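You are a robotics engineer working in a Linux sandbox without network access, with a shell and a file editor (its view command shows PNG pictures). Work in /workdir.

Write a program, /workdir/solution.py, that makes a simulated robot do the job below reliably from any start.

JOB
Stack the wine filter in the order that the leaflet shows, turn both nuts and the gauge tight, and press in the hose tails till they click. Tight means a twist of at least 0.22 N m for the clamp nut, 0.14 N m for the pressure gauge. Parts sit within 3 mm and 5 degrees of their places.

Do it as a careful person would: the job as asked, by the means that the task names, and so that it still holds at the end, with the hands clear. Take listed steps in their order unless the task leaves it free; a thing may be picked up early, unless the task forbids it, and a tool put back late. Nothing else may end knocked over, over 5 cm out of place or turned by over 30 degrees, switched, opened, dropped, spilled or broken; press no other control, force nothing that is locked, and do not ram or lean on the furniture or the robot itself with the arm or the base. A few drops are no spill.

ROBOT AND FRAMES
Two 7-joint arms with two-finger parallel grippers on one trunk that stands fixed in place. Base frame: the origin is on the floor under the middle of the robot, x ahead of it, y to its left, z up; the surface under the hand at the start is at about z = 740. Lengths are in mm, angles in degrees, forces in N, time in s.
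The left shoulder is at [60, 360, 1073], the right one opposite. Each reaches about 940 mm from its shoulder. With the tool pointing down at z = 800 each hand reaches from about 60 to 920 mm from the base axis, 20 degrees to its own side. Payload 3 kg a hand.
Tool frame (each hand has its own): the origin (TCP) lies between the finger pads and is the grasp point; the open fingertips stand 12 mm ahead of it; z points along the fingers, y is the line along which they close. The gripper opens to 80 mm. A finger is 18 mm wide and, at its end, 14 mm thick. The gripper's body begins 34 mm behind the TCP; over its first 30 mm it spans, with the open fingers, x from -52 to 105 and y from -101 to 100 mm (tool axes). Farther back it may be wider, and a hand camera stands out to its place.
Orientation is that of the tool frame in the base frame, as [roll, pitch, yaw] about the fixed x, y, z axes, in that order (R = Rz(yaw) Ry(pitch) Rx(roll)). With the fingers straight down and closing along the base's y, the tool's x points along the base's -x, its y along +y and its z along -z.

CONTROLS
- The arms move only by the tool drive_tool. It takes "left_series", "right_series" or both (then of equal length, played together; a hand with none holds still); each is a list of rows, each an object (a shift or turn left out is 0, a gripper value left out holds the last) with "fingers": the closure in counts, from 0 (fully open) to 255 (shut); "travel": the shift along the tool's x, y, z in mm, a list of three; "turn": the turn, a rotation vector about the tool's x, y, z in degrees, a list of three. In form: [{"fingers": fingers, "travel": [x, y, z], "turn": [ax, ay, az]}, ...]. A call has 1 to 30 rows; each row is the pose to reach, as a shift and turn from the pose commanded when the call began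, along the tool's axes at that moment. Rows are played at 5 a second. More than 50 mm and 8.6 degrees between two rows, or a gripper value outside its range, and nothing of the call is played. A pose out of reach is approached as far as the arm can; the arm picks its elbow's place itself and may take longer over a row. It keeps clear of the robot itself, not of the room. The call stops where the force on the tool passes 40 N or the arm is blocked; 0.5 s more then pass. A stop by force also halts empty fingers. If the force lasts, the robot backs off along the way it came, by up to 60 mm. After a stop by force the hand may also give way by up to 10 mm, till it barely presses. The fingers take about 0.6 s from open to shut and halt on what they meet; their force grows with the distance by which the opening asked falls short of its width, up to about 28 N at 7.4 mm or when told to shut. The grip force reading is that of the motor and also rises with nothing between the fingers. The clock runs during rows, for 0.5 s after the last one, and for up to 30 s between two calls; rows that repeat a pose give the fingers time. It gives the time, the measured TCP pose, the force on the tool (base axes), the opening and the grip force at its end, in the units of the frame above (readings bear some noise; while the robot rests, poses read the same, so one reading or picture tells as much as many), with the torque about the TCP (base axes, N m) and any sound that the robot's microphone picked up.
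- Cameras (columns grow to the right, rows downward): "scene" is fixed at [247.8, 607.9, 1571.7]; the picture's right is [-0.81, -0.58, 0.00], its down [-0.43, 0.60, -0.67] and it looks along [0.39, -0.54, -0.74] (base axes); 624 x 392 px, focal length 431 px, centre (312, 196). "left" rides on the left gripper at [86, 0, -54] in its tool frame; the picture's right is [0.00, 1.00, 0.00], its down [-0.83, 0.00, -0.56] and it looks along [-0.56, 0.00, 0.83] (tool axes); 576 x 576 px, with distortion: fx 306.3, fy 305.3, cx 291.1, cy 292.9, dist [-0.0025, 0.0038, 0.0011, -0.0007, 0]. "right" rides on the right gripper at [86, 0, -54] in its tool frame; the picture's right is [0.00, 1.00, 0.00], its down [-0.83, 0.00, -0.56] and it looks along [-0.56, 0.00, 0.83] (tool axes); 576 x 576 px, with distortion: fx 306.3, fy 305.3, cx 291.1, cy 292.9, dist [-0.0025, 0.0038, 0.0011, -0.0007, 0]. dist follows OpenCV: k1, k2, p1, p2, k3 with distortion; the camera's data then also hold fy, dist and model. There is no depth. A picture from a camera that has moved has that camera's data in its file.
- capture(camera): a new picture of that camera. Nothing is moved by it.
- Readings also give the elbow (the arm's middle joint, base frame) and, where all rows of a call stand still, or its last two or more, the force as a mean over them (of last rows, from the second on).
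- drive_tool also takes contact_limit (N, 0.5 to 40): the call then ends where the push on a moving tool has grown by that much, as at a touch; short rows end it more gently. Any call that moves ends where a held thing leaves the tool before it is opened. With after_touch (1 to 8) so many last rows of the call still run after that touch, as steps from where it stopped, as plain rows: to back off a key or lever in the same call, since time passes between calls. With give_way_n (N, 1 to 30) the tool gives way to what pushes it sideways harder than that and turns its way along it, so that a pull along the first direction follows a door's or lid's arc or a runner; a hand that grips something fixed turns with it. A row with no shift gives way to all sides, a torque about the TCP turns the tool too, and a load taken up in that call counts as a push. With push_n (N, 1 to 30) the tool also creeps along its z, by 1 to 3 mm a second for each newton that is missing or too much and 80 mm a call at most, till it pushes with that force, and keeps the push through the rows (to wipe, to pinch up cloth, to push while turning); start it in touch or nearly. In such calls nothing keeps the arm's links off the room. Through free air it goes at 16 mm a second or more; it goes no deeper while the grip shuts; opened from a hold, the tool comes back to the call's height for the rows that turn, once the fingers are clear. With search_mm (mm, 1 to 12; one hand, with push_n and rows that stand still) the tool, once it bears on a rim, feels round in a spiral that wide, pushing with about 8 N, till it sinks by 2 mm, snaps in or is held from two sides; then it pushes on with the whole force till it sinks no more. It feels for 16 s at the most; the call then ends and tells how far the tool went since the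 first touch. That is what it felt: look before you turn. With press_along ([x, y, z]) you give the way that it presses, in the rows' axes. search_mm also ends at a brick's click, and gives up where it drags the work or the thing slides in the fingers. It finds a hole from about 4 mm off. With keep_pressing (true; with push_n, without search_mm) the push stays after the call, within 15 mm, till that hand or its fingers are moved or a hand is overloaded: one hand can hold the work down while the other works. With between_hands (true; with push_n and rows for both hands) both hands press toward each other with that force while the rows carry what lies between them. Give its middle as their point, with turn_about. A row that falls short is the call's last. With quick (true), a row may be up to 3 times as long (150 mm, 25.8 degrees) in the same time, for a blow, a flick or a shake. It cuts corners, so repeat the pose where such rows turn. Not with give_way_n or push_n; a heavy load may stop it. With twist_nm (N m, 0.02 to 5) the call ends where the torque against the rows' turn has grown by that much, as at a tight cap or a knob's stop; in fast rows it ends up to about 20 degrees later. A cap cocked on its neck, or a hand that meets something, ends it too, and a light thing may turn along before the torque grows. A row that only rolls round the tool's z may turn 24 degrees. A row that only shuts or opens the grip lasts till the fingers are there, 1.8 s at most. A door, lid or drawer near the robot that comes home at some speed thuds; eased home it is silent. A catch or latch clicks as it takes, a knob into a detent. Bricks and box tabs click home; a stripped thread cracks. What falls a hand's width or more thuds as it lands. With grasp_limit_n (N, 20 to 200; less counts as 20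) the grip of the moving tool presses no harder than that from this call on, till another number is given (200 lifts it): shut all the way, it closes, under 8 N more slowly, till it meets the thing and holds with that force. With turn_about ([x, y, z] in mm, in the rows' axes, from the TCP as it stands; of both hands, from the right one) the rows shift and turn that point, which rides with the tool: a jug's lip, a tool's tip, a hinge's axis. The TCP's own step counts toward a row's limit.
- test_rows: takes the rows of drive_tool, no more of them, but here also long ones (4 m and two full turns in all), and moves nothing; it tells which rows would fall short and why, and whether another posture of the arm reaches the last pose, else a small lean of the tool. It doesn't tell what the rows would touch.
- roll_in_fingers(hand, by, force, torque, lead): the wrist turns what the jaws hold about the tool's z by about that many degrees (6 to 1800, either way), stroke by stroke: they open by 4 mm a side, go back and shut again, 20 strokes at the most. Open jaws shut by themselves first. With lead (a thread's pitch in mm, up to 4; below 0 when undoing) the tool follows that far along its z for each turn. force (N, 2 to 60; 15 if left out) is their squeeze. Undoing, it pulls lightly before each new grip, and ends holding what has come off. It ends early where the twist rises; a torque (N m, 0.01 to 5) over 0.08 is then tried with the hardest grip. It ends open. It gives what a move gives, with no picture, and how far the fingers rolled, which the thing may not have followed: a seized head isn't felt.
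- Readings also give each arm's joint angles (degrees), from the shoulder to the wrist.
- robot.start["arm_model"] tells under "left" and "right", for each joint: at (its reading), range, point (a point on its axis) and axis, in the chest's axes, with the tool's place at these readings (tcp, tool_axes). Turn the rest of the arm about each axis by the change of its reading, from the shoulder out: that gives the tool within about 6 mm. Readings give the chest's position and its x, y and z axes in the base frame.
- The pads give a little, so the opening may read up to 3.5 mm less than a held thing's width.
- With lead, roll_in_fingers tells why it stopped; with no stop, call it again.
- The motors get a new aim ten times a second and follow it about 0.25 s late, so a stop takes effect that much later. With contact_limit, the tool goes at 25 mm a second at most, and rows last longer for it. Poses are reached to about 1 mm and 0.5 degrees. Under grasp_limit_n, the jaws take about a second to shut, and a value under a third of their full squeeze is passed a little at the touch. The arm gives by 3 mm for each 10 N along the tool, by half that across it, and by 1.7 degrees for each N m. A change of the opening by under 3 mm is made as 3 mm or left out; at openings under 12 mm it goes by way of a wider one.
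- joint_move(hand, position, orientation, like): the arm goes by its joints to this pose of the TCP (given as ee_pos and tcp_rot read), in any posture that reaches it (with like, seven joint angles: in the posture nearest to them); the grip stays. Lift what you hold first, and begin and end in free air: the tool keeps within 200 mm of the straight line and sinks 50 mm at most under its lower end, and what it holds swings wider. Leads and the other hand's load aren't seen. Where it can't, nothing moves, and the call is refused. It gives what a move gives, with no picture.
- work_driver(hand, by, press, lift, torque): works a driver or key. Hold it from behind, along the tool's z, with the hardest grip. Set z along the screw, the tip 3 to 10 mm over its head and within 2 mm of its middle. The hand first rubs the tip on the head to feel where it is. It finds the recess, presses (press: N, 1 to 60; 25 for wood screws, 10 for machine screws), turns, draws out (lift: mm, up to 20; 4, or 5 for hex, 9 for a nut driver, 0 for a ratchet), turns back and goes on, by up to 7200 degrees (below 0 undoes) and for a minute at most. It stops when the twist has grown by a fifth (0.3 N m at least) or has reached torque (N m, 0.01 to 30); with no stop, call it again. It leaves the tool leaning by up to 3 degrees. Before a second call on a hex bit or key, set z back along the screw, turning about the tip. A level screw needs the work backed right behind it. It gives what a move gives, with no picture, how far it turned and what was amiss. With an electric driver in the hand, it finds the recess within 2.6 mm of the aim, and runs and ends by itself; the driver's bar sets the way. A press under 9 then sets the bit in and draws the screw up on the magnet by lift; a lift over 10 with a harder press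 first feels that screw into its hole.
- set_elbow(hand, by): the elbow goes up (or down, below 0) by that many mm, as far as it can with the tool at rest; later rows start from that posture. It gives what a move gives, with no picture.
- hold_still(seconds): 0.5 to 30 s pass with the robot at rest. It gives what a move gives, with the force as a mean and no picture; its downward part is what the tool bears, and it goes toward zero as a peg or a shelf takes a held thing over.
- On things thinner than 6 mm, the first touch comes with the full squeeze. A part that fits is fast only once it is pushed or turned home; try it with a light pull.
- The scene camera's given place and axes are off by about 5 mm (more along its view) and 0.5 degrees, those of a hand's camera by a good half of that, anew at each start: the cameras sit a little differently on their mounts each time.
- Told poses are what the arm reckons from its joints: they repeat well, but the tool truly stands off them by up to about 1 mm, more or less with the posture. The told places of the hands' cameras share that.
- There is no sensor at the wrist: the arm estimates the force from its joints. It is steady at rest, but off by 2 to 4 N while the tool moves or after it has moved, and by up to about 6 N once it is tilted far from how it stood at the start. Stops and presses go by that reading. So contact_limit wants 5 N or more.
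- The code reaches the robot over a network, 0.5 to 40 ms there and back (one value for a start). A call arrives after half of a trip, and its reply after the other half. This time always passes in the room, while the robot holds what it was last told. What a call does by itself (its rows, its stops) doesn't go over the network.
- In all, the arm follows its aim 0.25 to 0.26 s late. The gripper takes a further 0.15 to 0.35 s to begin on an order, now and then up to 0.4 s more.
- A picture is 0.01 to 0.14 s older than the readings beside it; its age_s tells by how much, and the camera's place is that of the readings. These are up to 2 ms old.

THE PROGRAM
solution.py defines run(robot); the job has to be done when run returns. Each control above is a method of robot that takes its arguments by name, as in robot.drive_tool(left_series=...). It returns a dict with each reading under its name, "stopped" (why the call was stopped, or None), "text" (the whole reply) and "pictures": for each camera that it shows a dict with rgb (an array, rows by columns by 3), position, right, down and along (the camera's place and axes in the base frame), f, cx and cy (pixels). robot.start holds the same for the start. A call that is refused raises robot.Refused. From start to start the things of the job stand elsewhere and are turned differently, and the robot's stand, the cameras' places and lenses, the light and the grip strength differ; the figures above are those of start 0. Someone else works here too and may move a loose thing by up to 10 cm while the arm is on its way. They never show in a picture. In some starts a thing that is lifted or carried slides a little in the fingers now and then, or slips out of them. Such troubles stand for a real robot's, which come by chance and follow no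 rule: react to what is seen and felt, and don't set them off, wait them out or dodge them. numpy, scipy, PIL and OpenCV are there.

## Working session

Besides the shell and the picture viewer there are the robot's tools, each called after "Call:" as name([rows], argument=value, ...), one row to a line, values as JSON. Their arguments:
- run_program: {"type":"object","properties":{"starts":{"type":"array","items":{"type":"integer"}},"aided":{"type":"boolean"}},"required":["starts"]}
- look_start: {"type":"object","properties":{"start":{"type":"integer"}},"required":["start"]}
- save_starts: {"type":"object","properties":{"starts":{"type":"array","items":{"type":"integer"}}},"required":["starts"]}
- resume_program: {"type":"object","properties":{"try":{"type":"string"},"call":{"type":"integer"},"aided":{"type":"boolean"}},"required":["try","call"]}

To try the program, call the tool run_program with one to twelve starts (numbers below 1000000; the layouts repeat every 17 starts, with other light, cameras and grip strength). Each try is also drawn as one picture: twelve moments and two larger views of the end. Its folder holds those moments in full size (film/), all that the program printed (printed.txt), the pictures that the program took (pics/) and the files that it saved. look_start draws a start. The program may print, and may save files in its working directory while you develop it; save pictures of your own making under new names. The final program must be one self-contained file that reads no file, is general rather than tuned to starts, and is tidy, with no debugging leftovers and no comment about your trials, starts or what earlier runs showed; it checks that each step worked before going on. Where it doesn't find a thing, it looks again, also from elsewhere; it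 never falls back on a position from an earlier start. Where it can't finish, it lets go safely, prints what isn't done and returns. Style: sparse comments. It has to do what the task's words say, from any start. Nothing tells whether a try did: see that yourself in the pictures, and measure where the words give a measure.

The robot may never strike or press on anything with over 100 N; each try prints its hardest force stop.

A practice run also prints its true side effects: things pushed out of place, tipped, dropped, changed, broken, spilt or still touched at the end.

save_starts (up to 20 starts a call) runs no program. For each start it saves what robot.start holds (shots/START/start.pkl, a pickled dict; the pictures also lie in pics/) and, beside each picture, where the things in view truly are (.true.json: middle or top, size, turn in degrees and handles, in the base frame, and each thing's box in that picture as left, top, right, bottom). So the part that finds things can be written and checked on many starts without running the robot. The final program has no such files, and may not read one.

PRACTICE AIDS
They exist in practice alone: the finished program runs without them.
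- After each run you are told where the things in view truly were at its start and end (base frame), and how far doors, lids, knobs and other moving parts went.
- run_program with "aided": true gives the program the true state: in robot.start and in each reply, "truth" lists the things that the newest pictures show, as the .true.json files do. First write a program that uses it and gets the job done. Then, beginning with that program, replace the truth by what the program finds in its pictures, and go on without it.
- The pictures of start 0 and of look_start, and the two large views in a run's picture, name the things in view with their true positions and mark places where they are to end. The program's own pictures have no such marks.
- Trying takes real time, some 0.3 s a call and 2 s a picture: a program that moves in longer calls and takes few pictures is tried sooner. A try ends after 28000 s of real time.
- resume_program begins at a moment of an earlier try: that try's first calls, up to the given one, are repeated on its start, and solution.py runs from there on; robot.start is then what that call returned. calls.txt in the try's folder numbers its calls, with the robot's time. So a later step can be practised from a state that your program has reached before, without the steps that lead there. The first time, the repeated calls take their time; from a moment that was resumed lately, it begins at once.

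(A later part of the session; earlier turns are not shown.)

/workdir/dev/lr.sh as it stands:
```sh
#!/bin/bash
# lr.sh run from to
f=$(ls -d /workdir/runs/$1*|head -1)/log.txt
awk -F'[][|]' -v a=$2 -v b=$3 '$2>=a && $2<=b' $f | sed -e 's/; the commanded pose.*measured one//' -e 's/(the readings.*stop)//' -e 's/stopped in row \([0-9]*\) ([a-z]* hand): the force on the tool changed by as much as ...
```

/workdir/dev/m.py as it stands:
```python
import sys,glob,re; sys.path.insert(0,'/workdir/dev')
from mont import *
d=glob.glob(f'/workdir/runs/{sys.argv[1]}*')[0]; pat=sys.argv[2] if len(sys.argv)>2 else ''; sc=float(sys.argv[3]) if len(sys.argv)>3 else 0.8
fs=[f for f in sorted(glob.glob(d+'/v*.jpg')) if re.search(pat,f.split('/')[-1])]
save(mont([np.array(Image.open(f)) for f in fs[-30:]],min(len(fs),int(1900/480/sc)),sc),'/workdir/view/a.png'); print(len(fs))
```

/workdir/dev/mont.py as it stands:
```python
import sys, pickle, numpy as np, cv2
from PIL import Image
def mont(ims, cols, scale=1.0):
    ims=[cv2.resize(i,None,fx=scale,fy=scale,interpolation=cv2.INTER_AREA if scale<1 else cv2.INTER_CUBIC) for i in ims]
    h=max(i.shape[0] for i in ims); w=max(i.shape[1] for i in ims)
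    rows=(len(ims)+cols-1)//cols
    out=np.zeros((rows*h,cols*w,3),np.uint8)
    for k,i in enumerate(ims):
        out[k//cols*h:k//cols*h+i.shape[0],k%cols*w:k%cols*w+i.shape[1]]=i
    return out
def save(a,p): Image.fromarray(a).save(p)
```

Call:
run_program(starts=[153,154,157,163,169,173,172,182,175,179])

```text
start 153: the program ran to its end; ended at 1651 s after 810 calls; force stops 0; side effects: none; picture: runs/030_start153/film.png
truly, at the start (base frame, mm): white filter disc middle [601.0, -385.0, 759.0], turned -90.0 degrees; blue filter plate middle [548.0, 311.0, 747.0], turned 15.0 degrees; white filter disc middle [664.0, -350.0, 759.0], turned -90.0 degrees; yellow filter plate middle [762.0, 24.0, 747.0], turned -90.0 degrees; black filter disc middle [601.0, -455.0, 759.0], turned -90.0 degrees; blue filter plate middle [542.0, 131.0, 747.0], turned 38.0 degrees; brown filter disc middle [601.0, -315.0, 759.0], turned -90.0 degrees; yellow filter plate middle [731.0, 376.0, 747.0], turned -104.0 degrees; brown filter disc middle [664.0, -420.0, 759.0], turned -90.0 degrees; head plate middle [796.0, -181.0, 753.0], turned -95.0 degrees; spacer middle [742.0, -420.0, 753.0], turned -162.0 degrees; spacer middle [854.0, -355.0, 748.0], turned 146.0 degrees; clamp nut middle [616.0, -611.0, 750.0], turned 69.0 degrees; clamp nut middle [508.0, -421.0, 750.0], turned -66.0 degrees; pressure gauge middle [746.0, -517.0, 760.0], turned 180.0 degrees; red hose tail middle [520.0, -287.0, 751.0], turned 16.0 degrees
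truly, at the end (base frame, mm): blue filter plate middle [663.0, -50.0, 809.0], turned -90.0 degrees; yellow filter plate middle [663.0, -50.0, 824.0], turned -90.0 degrees; blue filter plate middle [663.0, -50.0, 779.0], turned 90.0 degrees; yellow filter plate middle [663.0, -50.0, 794.0], turned -90.0 degrees; head plate middle [662.0, -50.0, 845.0], turned -90.0 degrees; spacer middle [663.0, -115.0, 854.0], turned -174.0 degrees; clamp nut middle [662.0, 15.0, 872.0], turned 34.0 degrees; clamp nut middle [662.0, -115.0, 872.0], turned 118.0 degrees; pressure gauge middle [662.0, -50.0, 869.0], turned -11.0 degrees; red hose tail middle [597.0, 2.0, 784.0], turned 113.0 degrees; green hose tail middle [597.0, -102.0, 784.0], turned -123.0 degrees
the right arm was stopped: stopped in row 3 (right hand): the held thing left the tool; the commanded pose is now the measured one; looking again
test drop of the nut; looking again
the nut has moved; looking again
the nut has moved; looking again
the nut has moved; looking again
the nut isn't in the fingers as it should be; looking again
the nut isn't where it was; looking again
the right arm fell short; looking again
The filter is assembled.

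start 154: the program ran to its end; ended at 2472 s after 1251 calls; force stops 0; side effects: none; picture: runs/030_start154/film.png
truly, at the start (base frame, mm): white filter disc middle [551.0, -135.0, 759.0], turned -90.0 degrees; blue filter plate middle [405.0, 272.0, 747.0], turned 82.0 degrees; white filter disc middle [614.0, -100.0, 759.0], turned -90.0 degrees; yellow filter plate middle [682.0, 350.0, 747.0], turned -6.0 degrees; black filter disc middle [547.0, -204.0, 759.0], turned -95.0 degrees; blue filter plate middle [693.0, 482.0, 747.0], turned 93.0 degrees; brown filter disc middle [551.0, -69.0, 759.0], turned -89.0 degrees; yellow filter plate middle [493.0, 444.0, 747.0], turned 38.0 degrees; brown filter disc middle [614.0, -170.0, 759.0], turned -90.0 degrees; head plate middle [445.0, 42.0, 753.0], turned -4.0 degrees; spacer middle [716.0, 273.0, 748.0], turned -46.0 degrees; spacer middle [889.0, -91.0, 748.0], turned -2.0 degrees; clamp nut middle [770.0, 127.0, 750.0], turned -85.0 degrees; clamp nut middle [741.0, 25.0, 750.0], turned -103.0 degrees; pressure gauge middle [710.0, 128.0, 759.0], turned -42.0 degrees; red hose tail middle [604.0, -349.0, 751.0], turned -47.0 degrees
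truly, at the end (base frame, mm): blue filter plate middle [613.0, 200.0, 809.0], turned 90.0 degrees; yellow filter plate middle [613.0, 201.0, 794.0], turned -90.0 degrees; blue filter plate middle [613.0, 200.0, 779.0], turned 91.0 degrees; yellow filter plate middle [613.0, 200.0, 824.0], turned 91.0 degrees; head plate middle [613.0, 200.0, 845.0], turned -89.0 degrees; spacer middle [613.0, 266.0, 854.0], turned 44.0 degrees; spacer middle [613.0, 135.0, 854.0], turned 44.0 degrees; clamp nut middle [612.0, 265.0, 872.0], turned -154.0 degrees; pressure gauge middle [710.0, 128.0, 759.0], turned -42.0 degrees; red hose tail middle [604.0, -349.0, 751.0], turned -47.0 degrees; green hose tail middle [674.0, 19.0, 751.0], turned 173.0 degrees
test drop of the blue plate; looking again
the head plate isn't down in its place; looking again
test drop of the nut; looking again
the nut isn't where it was; looking again
the nut isn't where it was; looking again
the nut isn't where it was; looking again
the nut isn't to be seen; looking again
the nut isn't where it was; looking again
the nut isn't where it was; looking again
the nut isn't where it was; looking again
the nut isn't to be seen; looking again
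the nut isn't where it was; looking again
the nut isn't where it was; looking again
the nut isn't to be seen; looking again
^^^^^^^^^^^^^^^^^^^^^^^^^^^^^^^^^^^^^^^^^^
  File "solution.py", line 978, in move
    stopped = self.drive(self.path(*goals) + [goals[-1]] * wait, **how)
  File "solution.py", line 962, in drive
    stopped = self.call("drive_tool", **{f"{self.side}_series": rows}, **how)["stopped"]
              ~~~~~~~~~^^^^^^^^^^^^^^^^^^^^^^^^^^^^^^^^^^^^^^^^^^^^^^^^^^^^^^
  File "solution.py", line 898, in call
    trace(self, control, arguments, reply)  #D
    ~~~~~^^^^^^^^^^^^^^^^^^^^^^^^^^^^^^^^^
  File "solution.py", line 1963, in trace
    if _N['calls'] in (1250,): raise RuntimeError("too many calls")
                               ^^^^^^^^^^^^^^^^^^^^^^^^^^^^^^^^^^^^
RuntimeError: too many calls

Not done: nut, gauge, red tail, green tail

start 157: the program ran to its end; ended at 2016 s after 889 calls; force stops 0; side effects: none; picture: runs/030_start157/film.png
truly, at the start (base frame, mm): white filter disc middle [601.0, -285.0, 759.0], turned -90.0 degrees; blue filter plate middle [672.0, 418.0, 747.0], turned 166.0 degrees; white filter disc middle [666.0, -247.0, 759.0], turned -90.0 degrees; yellow filter plate middle [783.0, 258.0, 747.0], turned 106.0 degrees; black filter disc middle [601.0, -355.0, 759.0], turned -90.0 degrees; blue filter plate middle [488.0, 252.0, 747.0], turned 25.0 degrees; brown filter disc middle [601.0, -215.0, 759.0], turned -90.0 degrees; yellow filter plate middle [827.0, 559.0, 747.0], turned -145.0 degrees; brown filter disc middle [668.0, -313.0, 759.0], turned -86.0 degrees; head plate middle [389.0, -112.0, 753.0], turned 74.0 degrees; spacer middle [423.0, -240.0, 748.0], turned -52.0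 degrees; spacer middle [759.0, -56.0, 748.0], turned -55.0 degrees; clamp nut middle [805.0, -426.0, 750.0], turned -90.0 degrees; clamp nut middle [698.0, -122.0, 750.0], turned -167.0 degrees; pressure gauge middle [781.0, 69.0, 759.0], turned 101.0 degrees; red hose tail middle [636.0, -421.0, 751.0], turned -13.0 degrees
truly, at the end (base frame, mm): blue filter plate middle [663.0, 50.0, 779.0], turned 90.0 degrees; yellow filter plate middle [663.0, 50.0, 794.0], turned 90.0 degrees; blue filter plate middle [663.0, 50.0, 809.0], turned -90.0 degrees; pressure gauge middle [776.0, 34.0, 755.0], turned 44.0 degrees; red hose tail middle [636.0, -421.0, 751.0], turned -13.0 degrees; green hose tail middle [429.0, -391.0, 751.0], turned -69.0 degrees
the left arm was stopped: stopped in row 4 (left hand): the held thing left the tool; the commanded pose is now the measured one; looking again
test drop of the spacer; looking again
test drop of the nut; looking again
test drop of the gauge; looking again
the fingers missed the gauge; looking again
the fingers missed the gauge; looking again
the fingers missed the gauge; looking again
the fingers missed the gauge; looking again
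the fingers missed the gauge; looking again
the fingers missed the gauge; looking again
the fingers missed the gauge; looking again
the fingers missed the gauge; looking again
the fingers missed the gauge; looking again
the fingers missed the gauge; looking again
the fingers missed the gauge; giving up
Not done: gauge, red tail, green tail

start 163: the program ran to its end; ended at 1854 s after 899 calls; force stops 0; side effects: none; picture: runs/030_start163/film.png
truly, at the start (base frame, mm): white filter disc middle [551.0, -335.0, 759.0], turned -90.0 degrees; blue filter plate middle [800.0, 367.0, 747.0], turned 154.0 degrees; white filter disc middle [617.0, -299.0, 759.0], turned -89.0 degrees; yellow filter plate middle [767.0, 132.0, 747.0], turned 111.0 degrees; black filter disc middle [551.0, -405.0, 759.0], turned -90.0 degrees; blue filter plate middle [484.0, 271.0, 747.0], turned 116.0 degrees; brown filter disc middle [547.0, -264.0, 759.0], turned -87.0 degrees; brown filter disc middle [616.0, -377.0, 759.0], turned -92.0 degrees; head plate middle [416.0, -77.0, 753.0], turned 107.0 degrees; spacer middle [800.0, -407.0, 748.0], turned -78.0 degrees; spacer middle [708.0, -391.0, 753.0], turned 19.0 degrees; clamp nut middle [784.0, -511.0, 750.0], turned -79.0 degrees; clamp nut middle [455.0, -446.0, 750.0], turned -178.0 degrees; pressure gauge middle [656.0, -154.0, 759.0], turned 5.0 degrees; red hose tail middle [557.0, -171.0, 751.0], turned 31.0 degrees; green hose tail middle [641.0, -472.0, 751.0], turned -56.0 degrees
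truly, at the end (base frame, mm): blue filter plate middle [612.0, 1.0, 779.0], turned 91.0 degrees; yellow filter plate middle [612.0, 1.0, 794.0], turned 90.0 degrees; blue filter plate middle [613.0, 1.0, 809.0], turned 90.0 degrees; yellow filter plate middle [613.0, 0.0, 824.0], turned -90.0 degrees; head plate middle [613.0, 0.0, 845.0], turned 90.0 degrees; spacer middle [612.0, 66.0, 854.0], turned -62.0 degrees; spacer middle [613.0, -64.0, 854.0], turned 35.0 degrees; clamp nut middle [613.0, -64.0, 872.0], turned -6.0 degrees; clamp nut middle [612.0, 66.0, 872.0], turned 151.0 degrees; pressure gauge middle [613.0, 0.0, 869.0], turned 76.0 degrees; red hose tail middle [547.0, 52.0, 784.0], turned 171.0 degrees; green hose tail middle [548.0, -52.0, 784.0], turned -145.0 degrees
the blue plate has moved; looking again
test drop of the spacer; looking again
test drop of the nut; looking again
the nut has moved; looking again
test drop of the nut; looking again
test drop of the gauge; looking again
test drop of the green tail; looking again
The filter is assembled.

start 169: the program ran to its end; ended at 1614 s after 865 calls; force stops 0; side effects: none; picture: runs/030_start169/film.png
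truly, at the start (base frame, mm): white filter disc middle [551.0, -285.0, 759.0], turned -90.0 degrees; blue filter plate middle [651.0, 517.0, 747.0], turned 147.0 degrees; white filter disc middle [618.0, -243.0, 759.0], turned -96.0 degrees; yellow filter plate middle [638.0, 219.0, 747.0], turned -180.0 degrees; black filter disc middle [551.0, -355.0, 759.0], turned -90.0 degrees; blue filter plate middle [677.0, 320.0, 747.0], turned -17.0 degrees; brown filter disc middle [554.0, -209.0, 759.0], turned -89.0 degrees; yellow filter plate middle [517.0, 385.0, 747.0], turned 93.0 degrees; brown filter disc middle [617.0, -326.0, 759.0], turned -87.0 degrees; head plate middle [615.0, -102.0, 753.0], turned 9.0 degrees; spacer middle [699.0, -497.0, 748.0], turned 128.0 degrees; spacer middle [716.0, 126.0, 748.0], turned -102.0 degrees; clamp nut middle [810.0, -162.0, 750.0], turned 149.0 degrees; clamp nut middle [926.0, -219.0, 750.0], turned -91.0 degrees; pressure gauge middle [773.0, -431.0, 759.0], turned 132.0 degrees; red hose tail middle [817.0, -338.0, 751.0], turned 42.0 degrees
truly, at the end (base frame, mm): blue filter plate middle [613.0, 50.0, 780.0], turned 90.0 degrees; yellow filter plate middle [613.0, 50.0, 794.0], turned 90.0 degrees; blue filter plate middle [613.0, 50.0, 809.0], turned -90.0 degrees; yellow filter plate middle [613.0, 50.0, 824.0], turned 90.0 degrees; head plate middle [613.0, 50.0, 845.0], turned 90.0 degrees; spacer middle [613.0, -15.0, 854.0], turned 112.0 degrees; spacer middle [613.0, 116.0, 854.0], turned -9.0 degrees; clamp nut middle [613.0, 115.0, 872.0], turned 68.0 degrees; clamp nut middle [1049.0, -348.0, 750.0], turned 179.0 degrees; pressure gauge middle [773.0, -431.0, 759.0], turned 132.0 degrees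; red hose tail middle [817.0, -338.0, 751.0], turned 42.0 degrees
joint_move was refused: it found no way there; nothing moved; looking again
test drop of the spacer; looking again
test drop of the nut; looking again
test drop of the nut; looking again
the nut isn't where it was; looking again
the nut isn't to be seen; looking again
the nut isn't where it was; looking again
the nut isn't where it was; looking again
there is no way to get at the nut; looking again
there is no place to look from; looking again
there is no place to look from; looking again
there is no place to look from; looking again
there is no place to look from; looking again
there is no place to look from; looking again
there is no place to look from; giving up
Not done: nut, gauge, red tail, green tail

start 173: the program ran to its end; ended at 1736 s after 774 calls; force stops 0; side effects: none; picture: runs/030_start173/film.png
truly, at the start (base frame, mm): white filter disc middle [551.0, -235.0, 759.0], turned -90.0 degrees; blue filter plate middle [686.0, 463.0, 747.0], turned 1.0 degrees; white filter disc middle [621.0, -193.0, 759.0], turned -94.0 degrees; yellow filter plate middle [436.0, 287.0, 747.0], turned -103.0 degrees; black filter disc middle [551.0, -305.0, 759.0], turned -90.0 degrees; blue filter plate middle [626.0, 292.0, 747.0], turned -27.0 degrees; brown filter disc middle [555.0, -163.0, 759.0], turned -86.0 degrees; yellow filter plate middle [768.0, 616.0, 747.0], turned -148.0 degrees; brown filter disc middle [621.0, -267.0, 759.0], turned -92.0 degrees; head plate middle [554.0, -52.0, 753.0], turned -8.0 degrees; spacer middle [718.0, 4.0, 748.0], turned 41.0 degrees; spacer middle [331.0, -75.0, 748.0], turned -62.0 degrees; clamp nut middle [839.0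, -131.0, 750.0], turned 106.0 degrees; clamp nut middle [447.0, -287.0, 750.0], turned 65.0 degrees; pressure gauge middle [684.0, -350.0, 759.0], turned 1.0 degrees; red hose tail middle [850.0, -278.0, 751.0], turned -137.0 degrees
truly, at the end (base frame, mm): blue filter plate middle [613.0, 101.0, 779.0], turned -90.0 degrees; yellow filter plate middle [613.0, 102.0, 794.0], turned -90.0 degrees; blue filter plate middle [613.0, 101.0, 809.0], turned -90.0 degrees; yellow filter plate middle [613.0, 102.0, 824.0], turned 90.0 degrees; head plate middle [613.0, 101.0, 845.0], turned 90.0 degrees; spacer middle [613.0, 167.0, 854.0], turned 51.0 degrees; spacer middle [613.0, 37.0, 854.0], turned 110.0 degrees; clamp nut middle [613.0, 167.0, 872.0], turned 36.0 degrees; clamp nut middle [613.0, 37.0, 872.0], turned 87.0 degrees; pressure gauge middle [613.0, 101.0, 869.0], turned 1.0 degrees; red hose tail middle [548.0, 154.0, 784.0], turned 134.0 degrees; green hose tail middle [548.0, 50.0, 784.0], turned -55.0 degrees
test drop of the spacer; looking again
test drop of the nut; looking again
the nut isn't where it was; looking again
test drop of the gauge; looking again
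The filter is assembled.

start 172: the program ran to its end; ended at 1881 s after 894 calls; force stops 0; side effects: none; picture: runs/030_start172/film.png
truly, at the start (base frame, mm): white filter disc middle [601.0, -185.0, 759.0], turned -90.0 degrees; blue filter plate middle [709.0, 541.0, 747.0], turned 162.0 degrees; white filter disc middle [664.0, -150.0, 759.0], turned -90.0 degrees; yellow filter plate middle [783.0, 137.0, 747.0], turned 64.0 degrees; black filter disc middle [601.0, -255.0, 759.0], turned -90.0 degrees; blue filter plate middle [578.0, 340.0, 747.0], turned -158.0 degrees; brown filter disc middle [601.0, -115.0, 759.0], turned -90.0 degrees; yellow filter plate middle [613.0, 692.0, 747.0], turned 172.0 degrees; brown filter disc middle [664.0, -220.0, 759.0], turned -90.0 degrees; head plate middle [597.0, -18.0, 753.0], turned -161.0 degrees; spacer middle [489.0, -251.0, 748.0], turned -34.0 degrees; spacer middle [640.0, -372.0, 748.0], turned 55.0 degrees; clamp nut middle [743.0, -85.0, 755.0], turned 126.0 degrees; clamp nut middle [887.0, -151.0, 750.0], turned -43.0 degrees; pressure gauge middle [883.0, -78.0, 759.0], turned 101.0 degrees; red hose tail middle [778.0, -18.0, 751.0], turned 79.0 degrees
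truly, at the end (base frame, mm): blue filter plate middle [662.0, 151.0, 779.0], turned 91.0 degrees; yellow filter plate middle [662.0, 151.0, 824.0], turned 91.0 degrees; blue filter plate middle [662.0, 150.0, 809.0], turned 91.0 degrees; yellow filter plate middle [662.0, 150.0, 794.0], turned 91.0 degrees; head plate middle [662.0, 151.0, 845.0], turned -90.0 degrees; spacer middle [663.0, 86.0, 854.0], turned 161.0 degrees; spacer middle [661.0, 216.0, 854.0], turned 40.0 degrees; clamp nut middle [662.0, 85.0, 872.0], turned 28.0 degrees; clamp nut middle [661.0, 215.0, 872.0], turned -64.0 degrees; pressure gauge middle [662.0, 151.0, 869.0], turned 57.0 degrees; red hose tail middle [596.0, 202.0, 784.0], turned 168.0 degrees
test drop of the spacer; looking again
test drop of the spacer; looking again
test drop of the nut; looking again
the nut isn't where it was; looking again
test drop of the nut; looking again
test drop of the gauge; looking again
the gauge has moved; looking again
test drop of the red tail; looking again
The filter is assembled.

start 182: the program ran to its end; ended at 2363 s after 1020 calls; force stops 0; side effects: filter pad3 on the floor; picture: runs/030_start182/film.png
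truly, at the start (base frame, mm): white filter disc middle [551.0, -235.0, 759.0], turned -90.0 degrees; blue filter plate middle [790.0, 528.0, 747.0], turned -150.0 degrees; white filter disc middle [616.0, -203.0, 759.0], turned -88.0 degrees; yellow filter plate middle [729.0, 212.0, 747.0], turned -94.0 degrees; black filter disc middle [548.0, -301.0, 759.0], turned -91.0 degrees; blue filter plate middle [591.0, 328.0, 747.0], turned -57.0 degrees; brown filter disc middle [544.0, -157.0, 759.0], turned -87.0 degrees; yellow filter plate middle [520.0, 567.0, 747.0], turned 55.0 degrees; brown filter disc middle [620.0, -272.0, 759.0], turned -87.0 degrees; head plate middle [417.0, -148.0, 753.0], turned -69.0 degrees; spacer middle [748.0, -396.0, 748.0], turned 118.0 degrees; spacer middle [566.0, -58.0, 748.0], turned 156.0 degrees; clamp nut middle [903.0, -246.0, 750.0], turned 168.0 degrees; clamp nut middle [838.0, -254.0, 750.0], turned 165.0 degrees; pressure gauge middle [613.0, -407.0, 759.0], turned -86.0 degrees; red hose tail middle [472.0, -361.0, 751.0], turned 174.0 degrees
truly, at the end (base frame, mm): blue filter plate middle [614.0, 100.0, 779.0], turned 90.0 degrees; yellow filter plate middle [729.0, 212.0, 747.0], turned -94.0 degrees; blue filter plate middle [591.0, 328.0, 747.0], turned -57.0 degrees; brown filter disc middle [539.0, -146.0, 755.0], turned -94.0 degrees; yellow filter plate middle [613.0, 99.0, 794.0], turned 90.0 degrees; brown filter disc middle [620.0, -272.0, 759.0], turned -87.0 degrees; head plate middle [417.0, -148.0, 753.0], turned -69.0 degrees; spacer middle [748.0, -396.0, 748.0], turned 118.0 degrees; spacer middle [566.0, -58.0, 748.0], turned 156.0 degrees; clamp nut middle [903.0, -246.0, 750.0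], turned 168.0 degrees; pressure gauge middle [613.0, -407.0, 759.0], turned -86.0 degrees; red hose tail middle [472.0, -361.0, 751.0], turned 174.0 degrees; green hose tail middle [755.0, -113.0, 751.0], turned -32.0 degrees
the right arm was stopped: stopped in row 9 (right hand): the held thing left the tool; the commanded pose is now the measured one; looking again
the black disc isn't to be seen; looking again
the black disc isn't to be seen; looking again
the black disc isn't to be seen; looking again
there is no way to get at the black disc; looking again
there is no way to get at the black disc; looking again
there is no way to get at the black disc; looking again
the black disc isn't to be seen; looking again
there is no way to get at the black disc; looking again
there is no way to get at the black disc; looking again
the black disc isn't to be seen; looking again
there is no way to get at the black disc; giving up
Not done: black disc, blue plate, brown disc, yellow plate, brown disc, head plate, spacer, spacer, nut, nut, gauge, red tail, green tail

start 175: the program ran to its end; ended at 1507 s after 703 calls; force stops 0; side effects: none; picture: runs/030_start175/film.png
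truly, at the start (base frame, mm): white filter disc middle [600.0, -181.0, 759.0], turned -93.0 degrees; blue filter plate middle [654.0, 489.0, 747.0], turned -19.0 degrees; white filter disc middle [664.0, -150.0, 759.0], turned -90.0 degrees; yellow filter plate middle [806.0, 280.0, 747.0], turned -77.0 degrees; black filter disc middle [594.0, -251.0, 759.0], turned -90.0 degrees; blue filter plate middle [516.0, 356.0, 747.0], turned -15.0 degrees; brown filter disc middle [601.0, -115.0, 759.0], turned -90.0 degrees; yellow filter plate middle [711.0, 698.0, 747.0], turned 35.0 degrees; brown filter disc middle [667.0, -227.0, 759.0], turned -94.0 degrees; head plate middle [788.0, 80.0, 753.0], turned -116.0 degrees; spacer middle [433.0, 25.0, 748.0], turned -19.0 degrees; spacer middle [735.0, -285.0, 753.0], turned 59.0 degrees; clamp nut middle [928.0, -207.0, 750.0], turned 62.0 degrees; clamp nut middle [829.0, -44.0, 750.0], turned 76.0 degrees; pressure gauge middle [840.0, -118.0, 759.0], turned -172.0 degrees; red hose tail middle [484.0, -194.0, 751.0], turned -31.0 degrees
truly, at the end (base frame, mm): blue filter plate middle [663.0, 150.0, 779.0], turned -90.0 degrees; yellow filter plate middle [663.0, 150.0, 794.0], turned -90.0 degrees; blue filter plate middle [663.0, 150.0, 809.0], turned 90.0 degrees; yellow filter plate middle [663.0, 150.0, 824.0], turned -90.0 degrees; head plate middle [663.0, 150.0, 845.0], turned -90.0 degrees; spacer middle [663.0, 215.0, 854.0], turned 38.0 degrees; spacer middle [662.0, 85.0, 854.0], turned 65.0 degrees; clamp nut middle [663.0, 85.0, 872.0], turned 142.0 degrees; clamp nut middle [663.0, 215.0, 872.0], turned 8.0 degrees; pressure gauge middle [663.0, 150.0, 869.0], turned -149.0 degrees; green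 hose tail middle [598.0, 98.0, 784.0], turned -172.0 degrees
the yellow plate has moved; looking again
the left arm was stopped: stopped in row 12 (left hand): the held thing left the tool; the commanded pose is now the measured one; looking again
the left arm was stopped: stopped in row 9 (left hand): the held thing left the tool; the commanded pose is now the measured one; looking again
test drop of the gauge; looking again
The filter is assembled.

start 179: the program ran to its end; ended at 7461 s after 1253 calls; force stops 0; side effects: none; picture: runs/030_start179/film.png
truly, at the start (base frame, mm): white filter disc middle [595.0, -287.0, 759.0], turned -90.0 degrees; blue filter plate middle [648.0, 382.0, 747.0], turned -5.0 degrees; white filter disc middle [670.0, -252.0, 759.0], turned -96.0 degrees; yellow filter plate middle [684.0, 200.0, 747.0], turned -176.0 degrees; black filter disc middle [601.0, -355.0, 759.0], turned -90.0 degrees; blue filter plate middle [674.0, 282.0, 747.0], turned -3.0 degrees; brown filter disc middle [601.0, -215.0, 759.0], turned -90.0 degrees; yellow filter plate middle [667.0, 579.0, 747.0], turned -143.0 degrees; brown filter disc middle [664.0, -320.0, 759.0], turned -90.0 degrees; head plate middle [547.0, -137.0, 753.0], turned -180.0 degrees; spacer middle [742.0, -69.0, 748.0], turned 126.0 degrees; spacer middle [864.0, -227.0, 748.0], turned -6.0 degrees; clamp nut middle [414.0, -79.0, 750.0], turned 71.0 degrees; clamp nut middle [678.0, -416.0, 750.0], turned 81.0 degrees; pressure gauge middle [749.0, -453.0, 759.0], turned 168.0 degrees; red hose tail middle [940.0, -272.0, 751.0], turned -57.0 degrees
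truly, at the end (base frame, mm): blue filter plate middle [662.0, 50.0, 809.0], turned -90.0 degrees; yellow filter plate middle [663.0, 50.0, 824.0], turned 90.0 degrees; blue filter plate middle [663.0, 50.0, 779.0], turned -90.0 degrees; yellow filter plate middle [663.0, 50.0, 794.0], turned 90.0 degrees; head plate middle [663.0, 50.0, 845.0], turned -90.0 degrees; spacer middle [663.0, 115.0, 854.0], turned 67.0 degrees; spacer middle [663.0, -15.0, 854.0], turned -180.0 degrees; clamp nut middle [663.0, -14.0, 872.0], turned -110.0 degrees; pressure gauge middle [749.0, -453.0, 759.0], turned 168.0 degrees; red hose tail middle [940.0, -272.0, 751.0], turned -57.0 degrees; green hose tail middle [428.0, -214.0, 751.0], turned 90.0 degrees
the left arm was stopped: stopped in row 4 (left hand): the held thing left the tool; the commanded pose is now the measured one; looking again
the blue plate has moved; looking again
test drop of the spacer; looking again
test drop of the nut; looking again
the nut doesn't go home; looking again
the nut doesn't go home; looking again
the nut doesn't go home; looking again
the nut doesn't go home; looking again
the nut doesn't go home; looking again
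the nut doesn't go home; looking again
the nut isn't where it was; looking again
the nut doesn't go home; looking again
the nut doesn't go home; looking again
the nut doesn't go home; looking again
  ~~~~~~~~~^^^^^^^^^^^^^^^^^^^^^^^^^^^^^^^
  File "solution.py", line 978, in move
    stopped = self.drive(self.path(*goals) + [goals[-1]] * wait, **how)
  File "solution.py", line 962, in drive
    stopped = self.call("drive_tool", **{f"{self.side}_series": rows}, **how)["stopped"]
              ~~~~~~~~~^^^^^^^^^^^^^^^^^^^^^^^^^^^^^^^^^^^^^^^^^^^^^^^^^^^^^^
  File "solution.py", line 898, in call
    trace(self, control, arguments, reply)  #D
    ~~~~~^^^^^^^^^^^^^^^^^^^^^^^^^^^^^^^^^
  File "solution.py", line 1963, in trace
    if _N['calls'] in (1250,): raise RuntimeError("too many calls")
                               ^^^^^^^^^^^^^^^^^^^^^^^^^^^^^^^^^^^^
RuntimeError: too many calls

Not done: nut, gauge, red tail, green tail
```

```bash
cd /workdir; ls -l --time-style=+%H:%M runs/030_start*/log.txt | awk '{print $6,$7}' | tr '\n' ' '; echo; grep -n "DROPPED\|SETBACK\|PLAN nut\|placed nut\| roll_" runs/030_start179/log.txt | sed -e 's/{.*}//' -e 's/F \[.*\] w/w/' -e 's/ q \[[^]]*\]//' | sed -n 4,34p | cut -c1-200
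```

```text
19:34 runs/030_start153/log.txt 19:45 runs/030_start154/log.txt 19:46 runs/030_start157/log.txt 19:43 runs/030_start163/log.txt 19:24 runs/030_start169/log.txt 19:43 runs/030_start172/log.txt 19:41 runs/030_start173/log.txt 19:34 runs/030_start175/log.txt 23:26 runs/030_start179/log.txt 19:40 runs/030_start182/log.txt 
513:[398|594] SETBACK test drop of the spacer
567:[436|663] PLAN nut 2.17 left [414.07 -78.35 757.  ]y-90.0l[0. 0.]  [0. 0. 1.] None [663.27 112.97 886.66]y-30.0l[-0.   -0.01] stopover None
582:[450|685] DROPPED nut [526.9   7.2 955.4]y-89.8l[ -4.28 -11.9 ]
583:[450|685] SETBACK test drop of the nut
597:[459|702]   placed nut [-0.04 -0.03 16.09] [ 0.05 -0.09 -0.  ] [0. 0. 0. 0.] 0.00 through 0.63 [0.]
602:[462|706]   placed nut [ 0.06  0.03 15.63] [ 0.16  0.08 -0.  ] [0. 0. 0. 0.] 0.00 through 0.38 [0.]
603:[462|706] PLAN nut 3.10 right [ 677.89 -415.31  757.  ]y90.0l[0. 0.]  [0. 0. 1.] None [662.76 115.   886.47]y30.2l[ 0.02 -0.02] stopover None
631:[485|738]   placed nut [0.14 0.06 7.86] [ 0.56  0.13 -0.  ] [0.23 0.63] 0.63 through 0.26 [0.93]
642:[496|812]     . r roll_ 1  
646:[500|879]     . r roll_ 1  
655:[509|932]     . r roll_ 1  
661:[515|958]     . r roll_ 1  
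665:[519|973]     . r roll_ 1  
674:[528|993]     . r roll_ 1  
677:[530|995]   placed nut [ 0.12 -0.1  -0.2 ] [-0.22 -0.03 -0.  ] [0.63 0.15] 0.63 through 0.20 [0.89]
680:[531|996] PLAN nut 8.95 right [598.64 157.76 757.  ]y90.0l[-10.   0.]  [0. 0. 1.] None [663.43 -16.01 886.81]y22.5l[-3.82  9.24] stopover None
706:[552|1023]   placed nut [-0.16 -0.12 -0.51] [-0.12  0.12 -0.  ] [0.29 0.16 0.06 0.02] 0.29 through 0.27 [0.5]
718:[563|1098]     . r roll_ 1  
727:[572|1170]     . r roll_ 1  
734:[579|1240]     . r roll_ 1  
738:[583|1307]     . r roll_ 1  
747:[592|1378]     . r roll_ 1  
753:[598|1446]     . r roll_ 1  
762:[607|1518]     . r roll_ 1  
768:[613|1586]     . r roll_ 1  
772:[617|1652]     . r roll_ 1  
774:[618|1654] SETBACK the nut doesn't go home
779:[622|1658]   placed nut [-0.18  0.01  0.64] [-0.    0.11  0.  ] [0.31 0.05 0.02 0.01] 0.31 through 0.33 [0.44]
789:[631|1733]     . r roll_ 1  
793:[635|1800]     . r roll_ 1  
799:[641|1869]     . r roll_ 1  
```

```bash
cd /workdir && dev/lr.sh 030_start179 531 572 330 | grep -v "test_\|drive 2 " | sed -e 's/ q \[[^]]*\]//' | cut -c1-330; python dev/m.py 030_start179 '_(5[3-9][0-9]|6[0-2][0-9])_(pick|hover|placed)' 0.8
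```

```text
[531|996] . r drive 1 [662.9 113.9 954.8]y4.2l[-0.19 -0.11] F [ 1.8 -0.6 3.7] w 50.60 0.20 
[531|996] PLAN nut 8.95 right [598.64 157.76 757. ]y90.0l[-10. 0.] {'width': 33.0, 'lift': 0.0, 'gap': 9.0, 'skew': 0.0, 'short': 0.0, 'aside': 0.0, 'opening': 51.0} [0. 0. 1.] None [663.43 -16.01 886.81]y22.5l[-3.82 9.24] stopover None
[534|1001] . r drive 16 92 [599.2 157.4 872.1]y89.8l[-9.8 0.03] F [-0.6 -0.9 3.3] w 50.60 0.00 
[536|1003] . r drive 4 92 [598.7 157.9 798.8]y90.3l[-9.8 0.05] F [ 0.4 -0.2 2.6] w 50.60 0.00 
[537|1003] sized nut [600.76 161.41 746.12] slope 2.72 [0.51 0.37]
[537|1003] laid [600.76 161.41 746.12] [0.51 0.37]
[539|1006] . r drive 3 {'contact_limit': 8} [600.2 161.8 754.5]y89.7l[-10.2 -0.15] F [0.7 0.1 2.8] w 50.60 0.10 
[540|1008] . r drive 1 255 [600.2 161.7 754.5]y89.7l[-10.2 -0.15] F [0.7 0.1 2.8] w 32.40 31.30 
[542|1012] . r drive 17 [664.3 -15.5 955.9]y22.8l[-3.91 9.31] F [ 0.5 -0.8 1.7] w 32.40 30.90 
[543|1012] in hand [-3.76 -0.09 3.74] [-0.06 -0.42 -0.11] 0.35 0.25
[543|1012] base [663.63 48.51 740.05]r[-0.02 -0.01 -0.04] moved [ 0.14 -0.47 -0.15] [0.8] 160.10
[544|1014] . r drive 4 [660.2 -17.6 915.6]y22.0l[-2.94 7.55] F [0.3 0. 2.2] w 32.40 31.00 
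[545|1014] in hand [ 0.06 -0.05 -0.09] [-0.05 -0.18 -0.07] 0.37 0.37
[545|1014] base [663.42 48.74 740.21]r[-0. 0.01 -0.01] moved [-0.21 0.23 0.16] [0.77] 159.10
[548|1018] over [ 0.08 -0.1 4.35] [-0.16 -0.3 0.07]
[549|1020] . r drive 10 {'contact_limit': 7} [660.7 -17.1 889.1]y22.5l[-3.47 7.33] F [ 0.9 -0.6 0.9] w 32.40 30.90 
[549|1020] down [0.08 0.1 4.45] [-0.2 -0.2 0.07]
[550|1022] . r drive 1 124 [660.6 -17.3 890.4]y22.5l[-3.47 7.33] F [ 0.7 -0.8 1.3] w 41.40 0.10 
[551|1023] . r drive 5 [660.5 -17. 939.7]y22.5l[-3.47 7.33] F [ 0.9 -0.6 1.4] w 41.40 0.00 
[552|1023] base [663.28 48.54 740.14]r[-0.02 -0.01 0.04] moved [-0.14 -0.2 -0.07] [0.79] 155.50
[552|1023] placed nut [-0.16 -0.12 -0.51] [-0.12 0.12 -0. ] [0.29 0.16 0.06 0.02] 0.29 through 0.27 [0.5]
[552|1023] absent gauge 0.05 through 0.91 [0.28]
[553|1026] . r drive 5 99 [663.8 -16.4 924.7]y30.3l[-0.12 0.4 ] F [ 0.8 -0.7 2. ] w 49.40 0.10 
[554|1026] base [663.17 48.53 740.22]r[-0.01 0. 0.05] moved [-0.11 -0.01 0.08] [0.78] 155.00
[563|1098] . r roll_ 1 {'by': 1440, 'lead': np.float64(1.3), 'torque': 0.32} [663.6 -16.4 880.3]y-90.6l[ 0.39 -0.5 ] F [-0.2 0.1 1.3] w 50.30 0.00 {'fingers rolled': 1020.0, 'strokes': 7}
[572|1170] . r roll_ 1 {'by': 1440, 'lead': np.float64(1.3), 'torque': 0.32} [663.1 -15.8 880.5]y-91.3l[ 0.09 -0.5 ] F [1.1 0.8 1.8] w 49.30 0.10 {'fingers rolled': 900.0, 'strokes': 6}
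6
```

View /workdir/view/a.png

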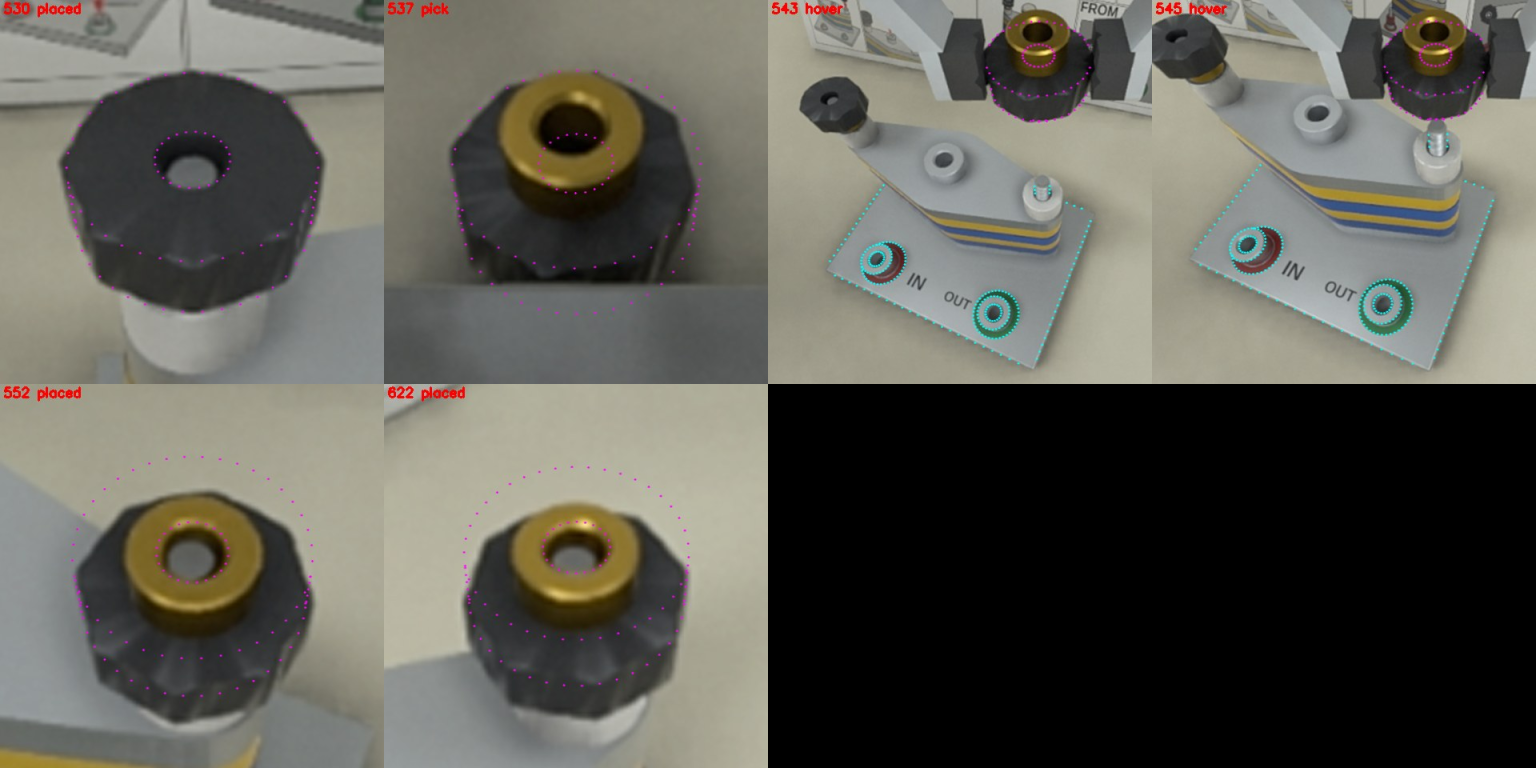

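```bash
cd /workdir; ls; wc -l src/*.py dev/x_*.py; cat build.sh
```

```text
__pycache__
build.sh
dev
pics
resume.pkl
runs
shots
solution.py
src
start0
view
   241 src/a_core.py
   189 src/b_kit.py
   222 src/c_see.py
   188 src/d_world.py
   343 src/e_arm.py
   668 src/f_job.py
    91 src/z_dev.py
    27 dev/x_disc.py
    21 dev/x_drop.py
     7 dev/x_fast.py
    16 dev/x_t.py
  2013 total
#!/bin/bash
# ./build.sh [final | extra.py]
cd /workdir
if [ "$1" = final ]; then cat src/[a-y]_*.py | grep -v '#D$' | sed 's/^\( *\)#F /\1/' > solution.py; else cat src/[a-z]_*.py $1 > solution.py; fi
python -m py_compile solution.py && wc -l solution.py
```

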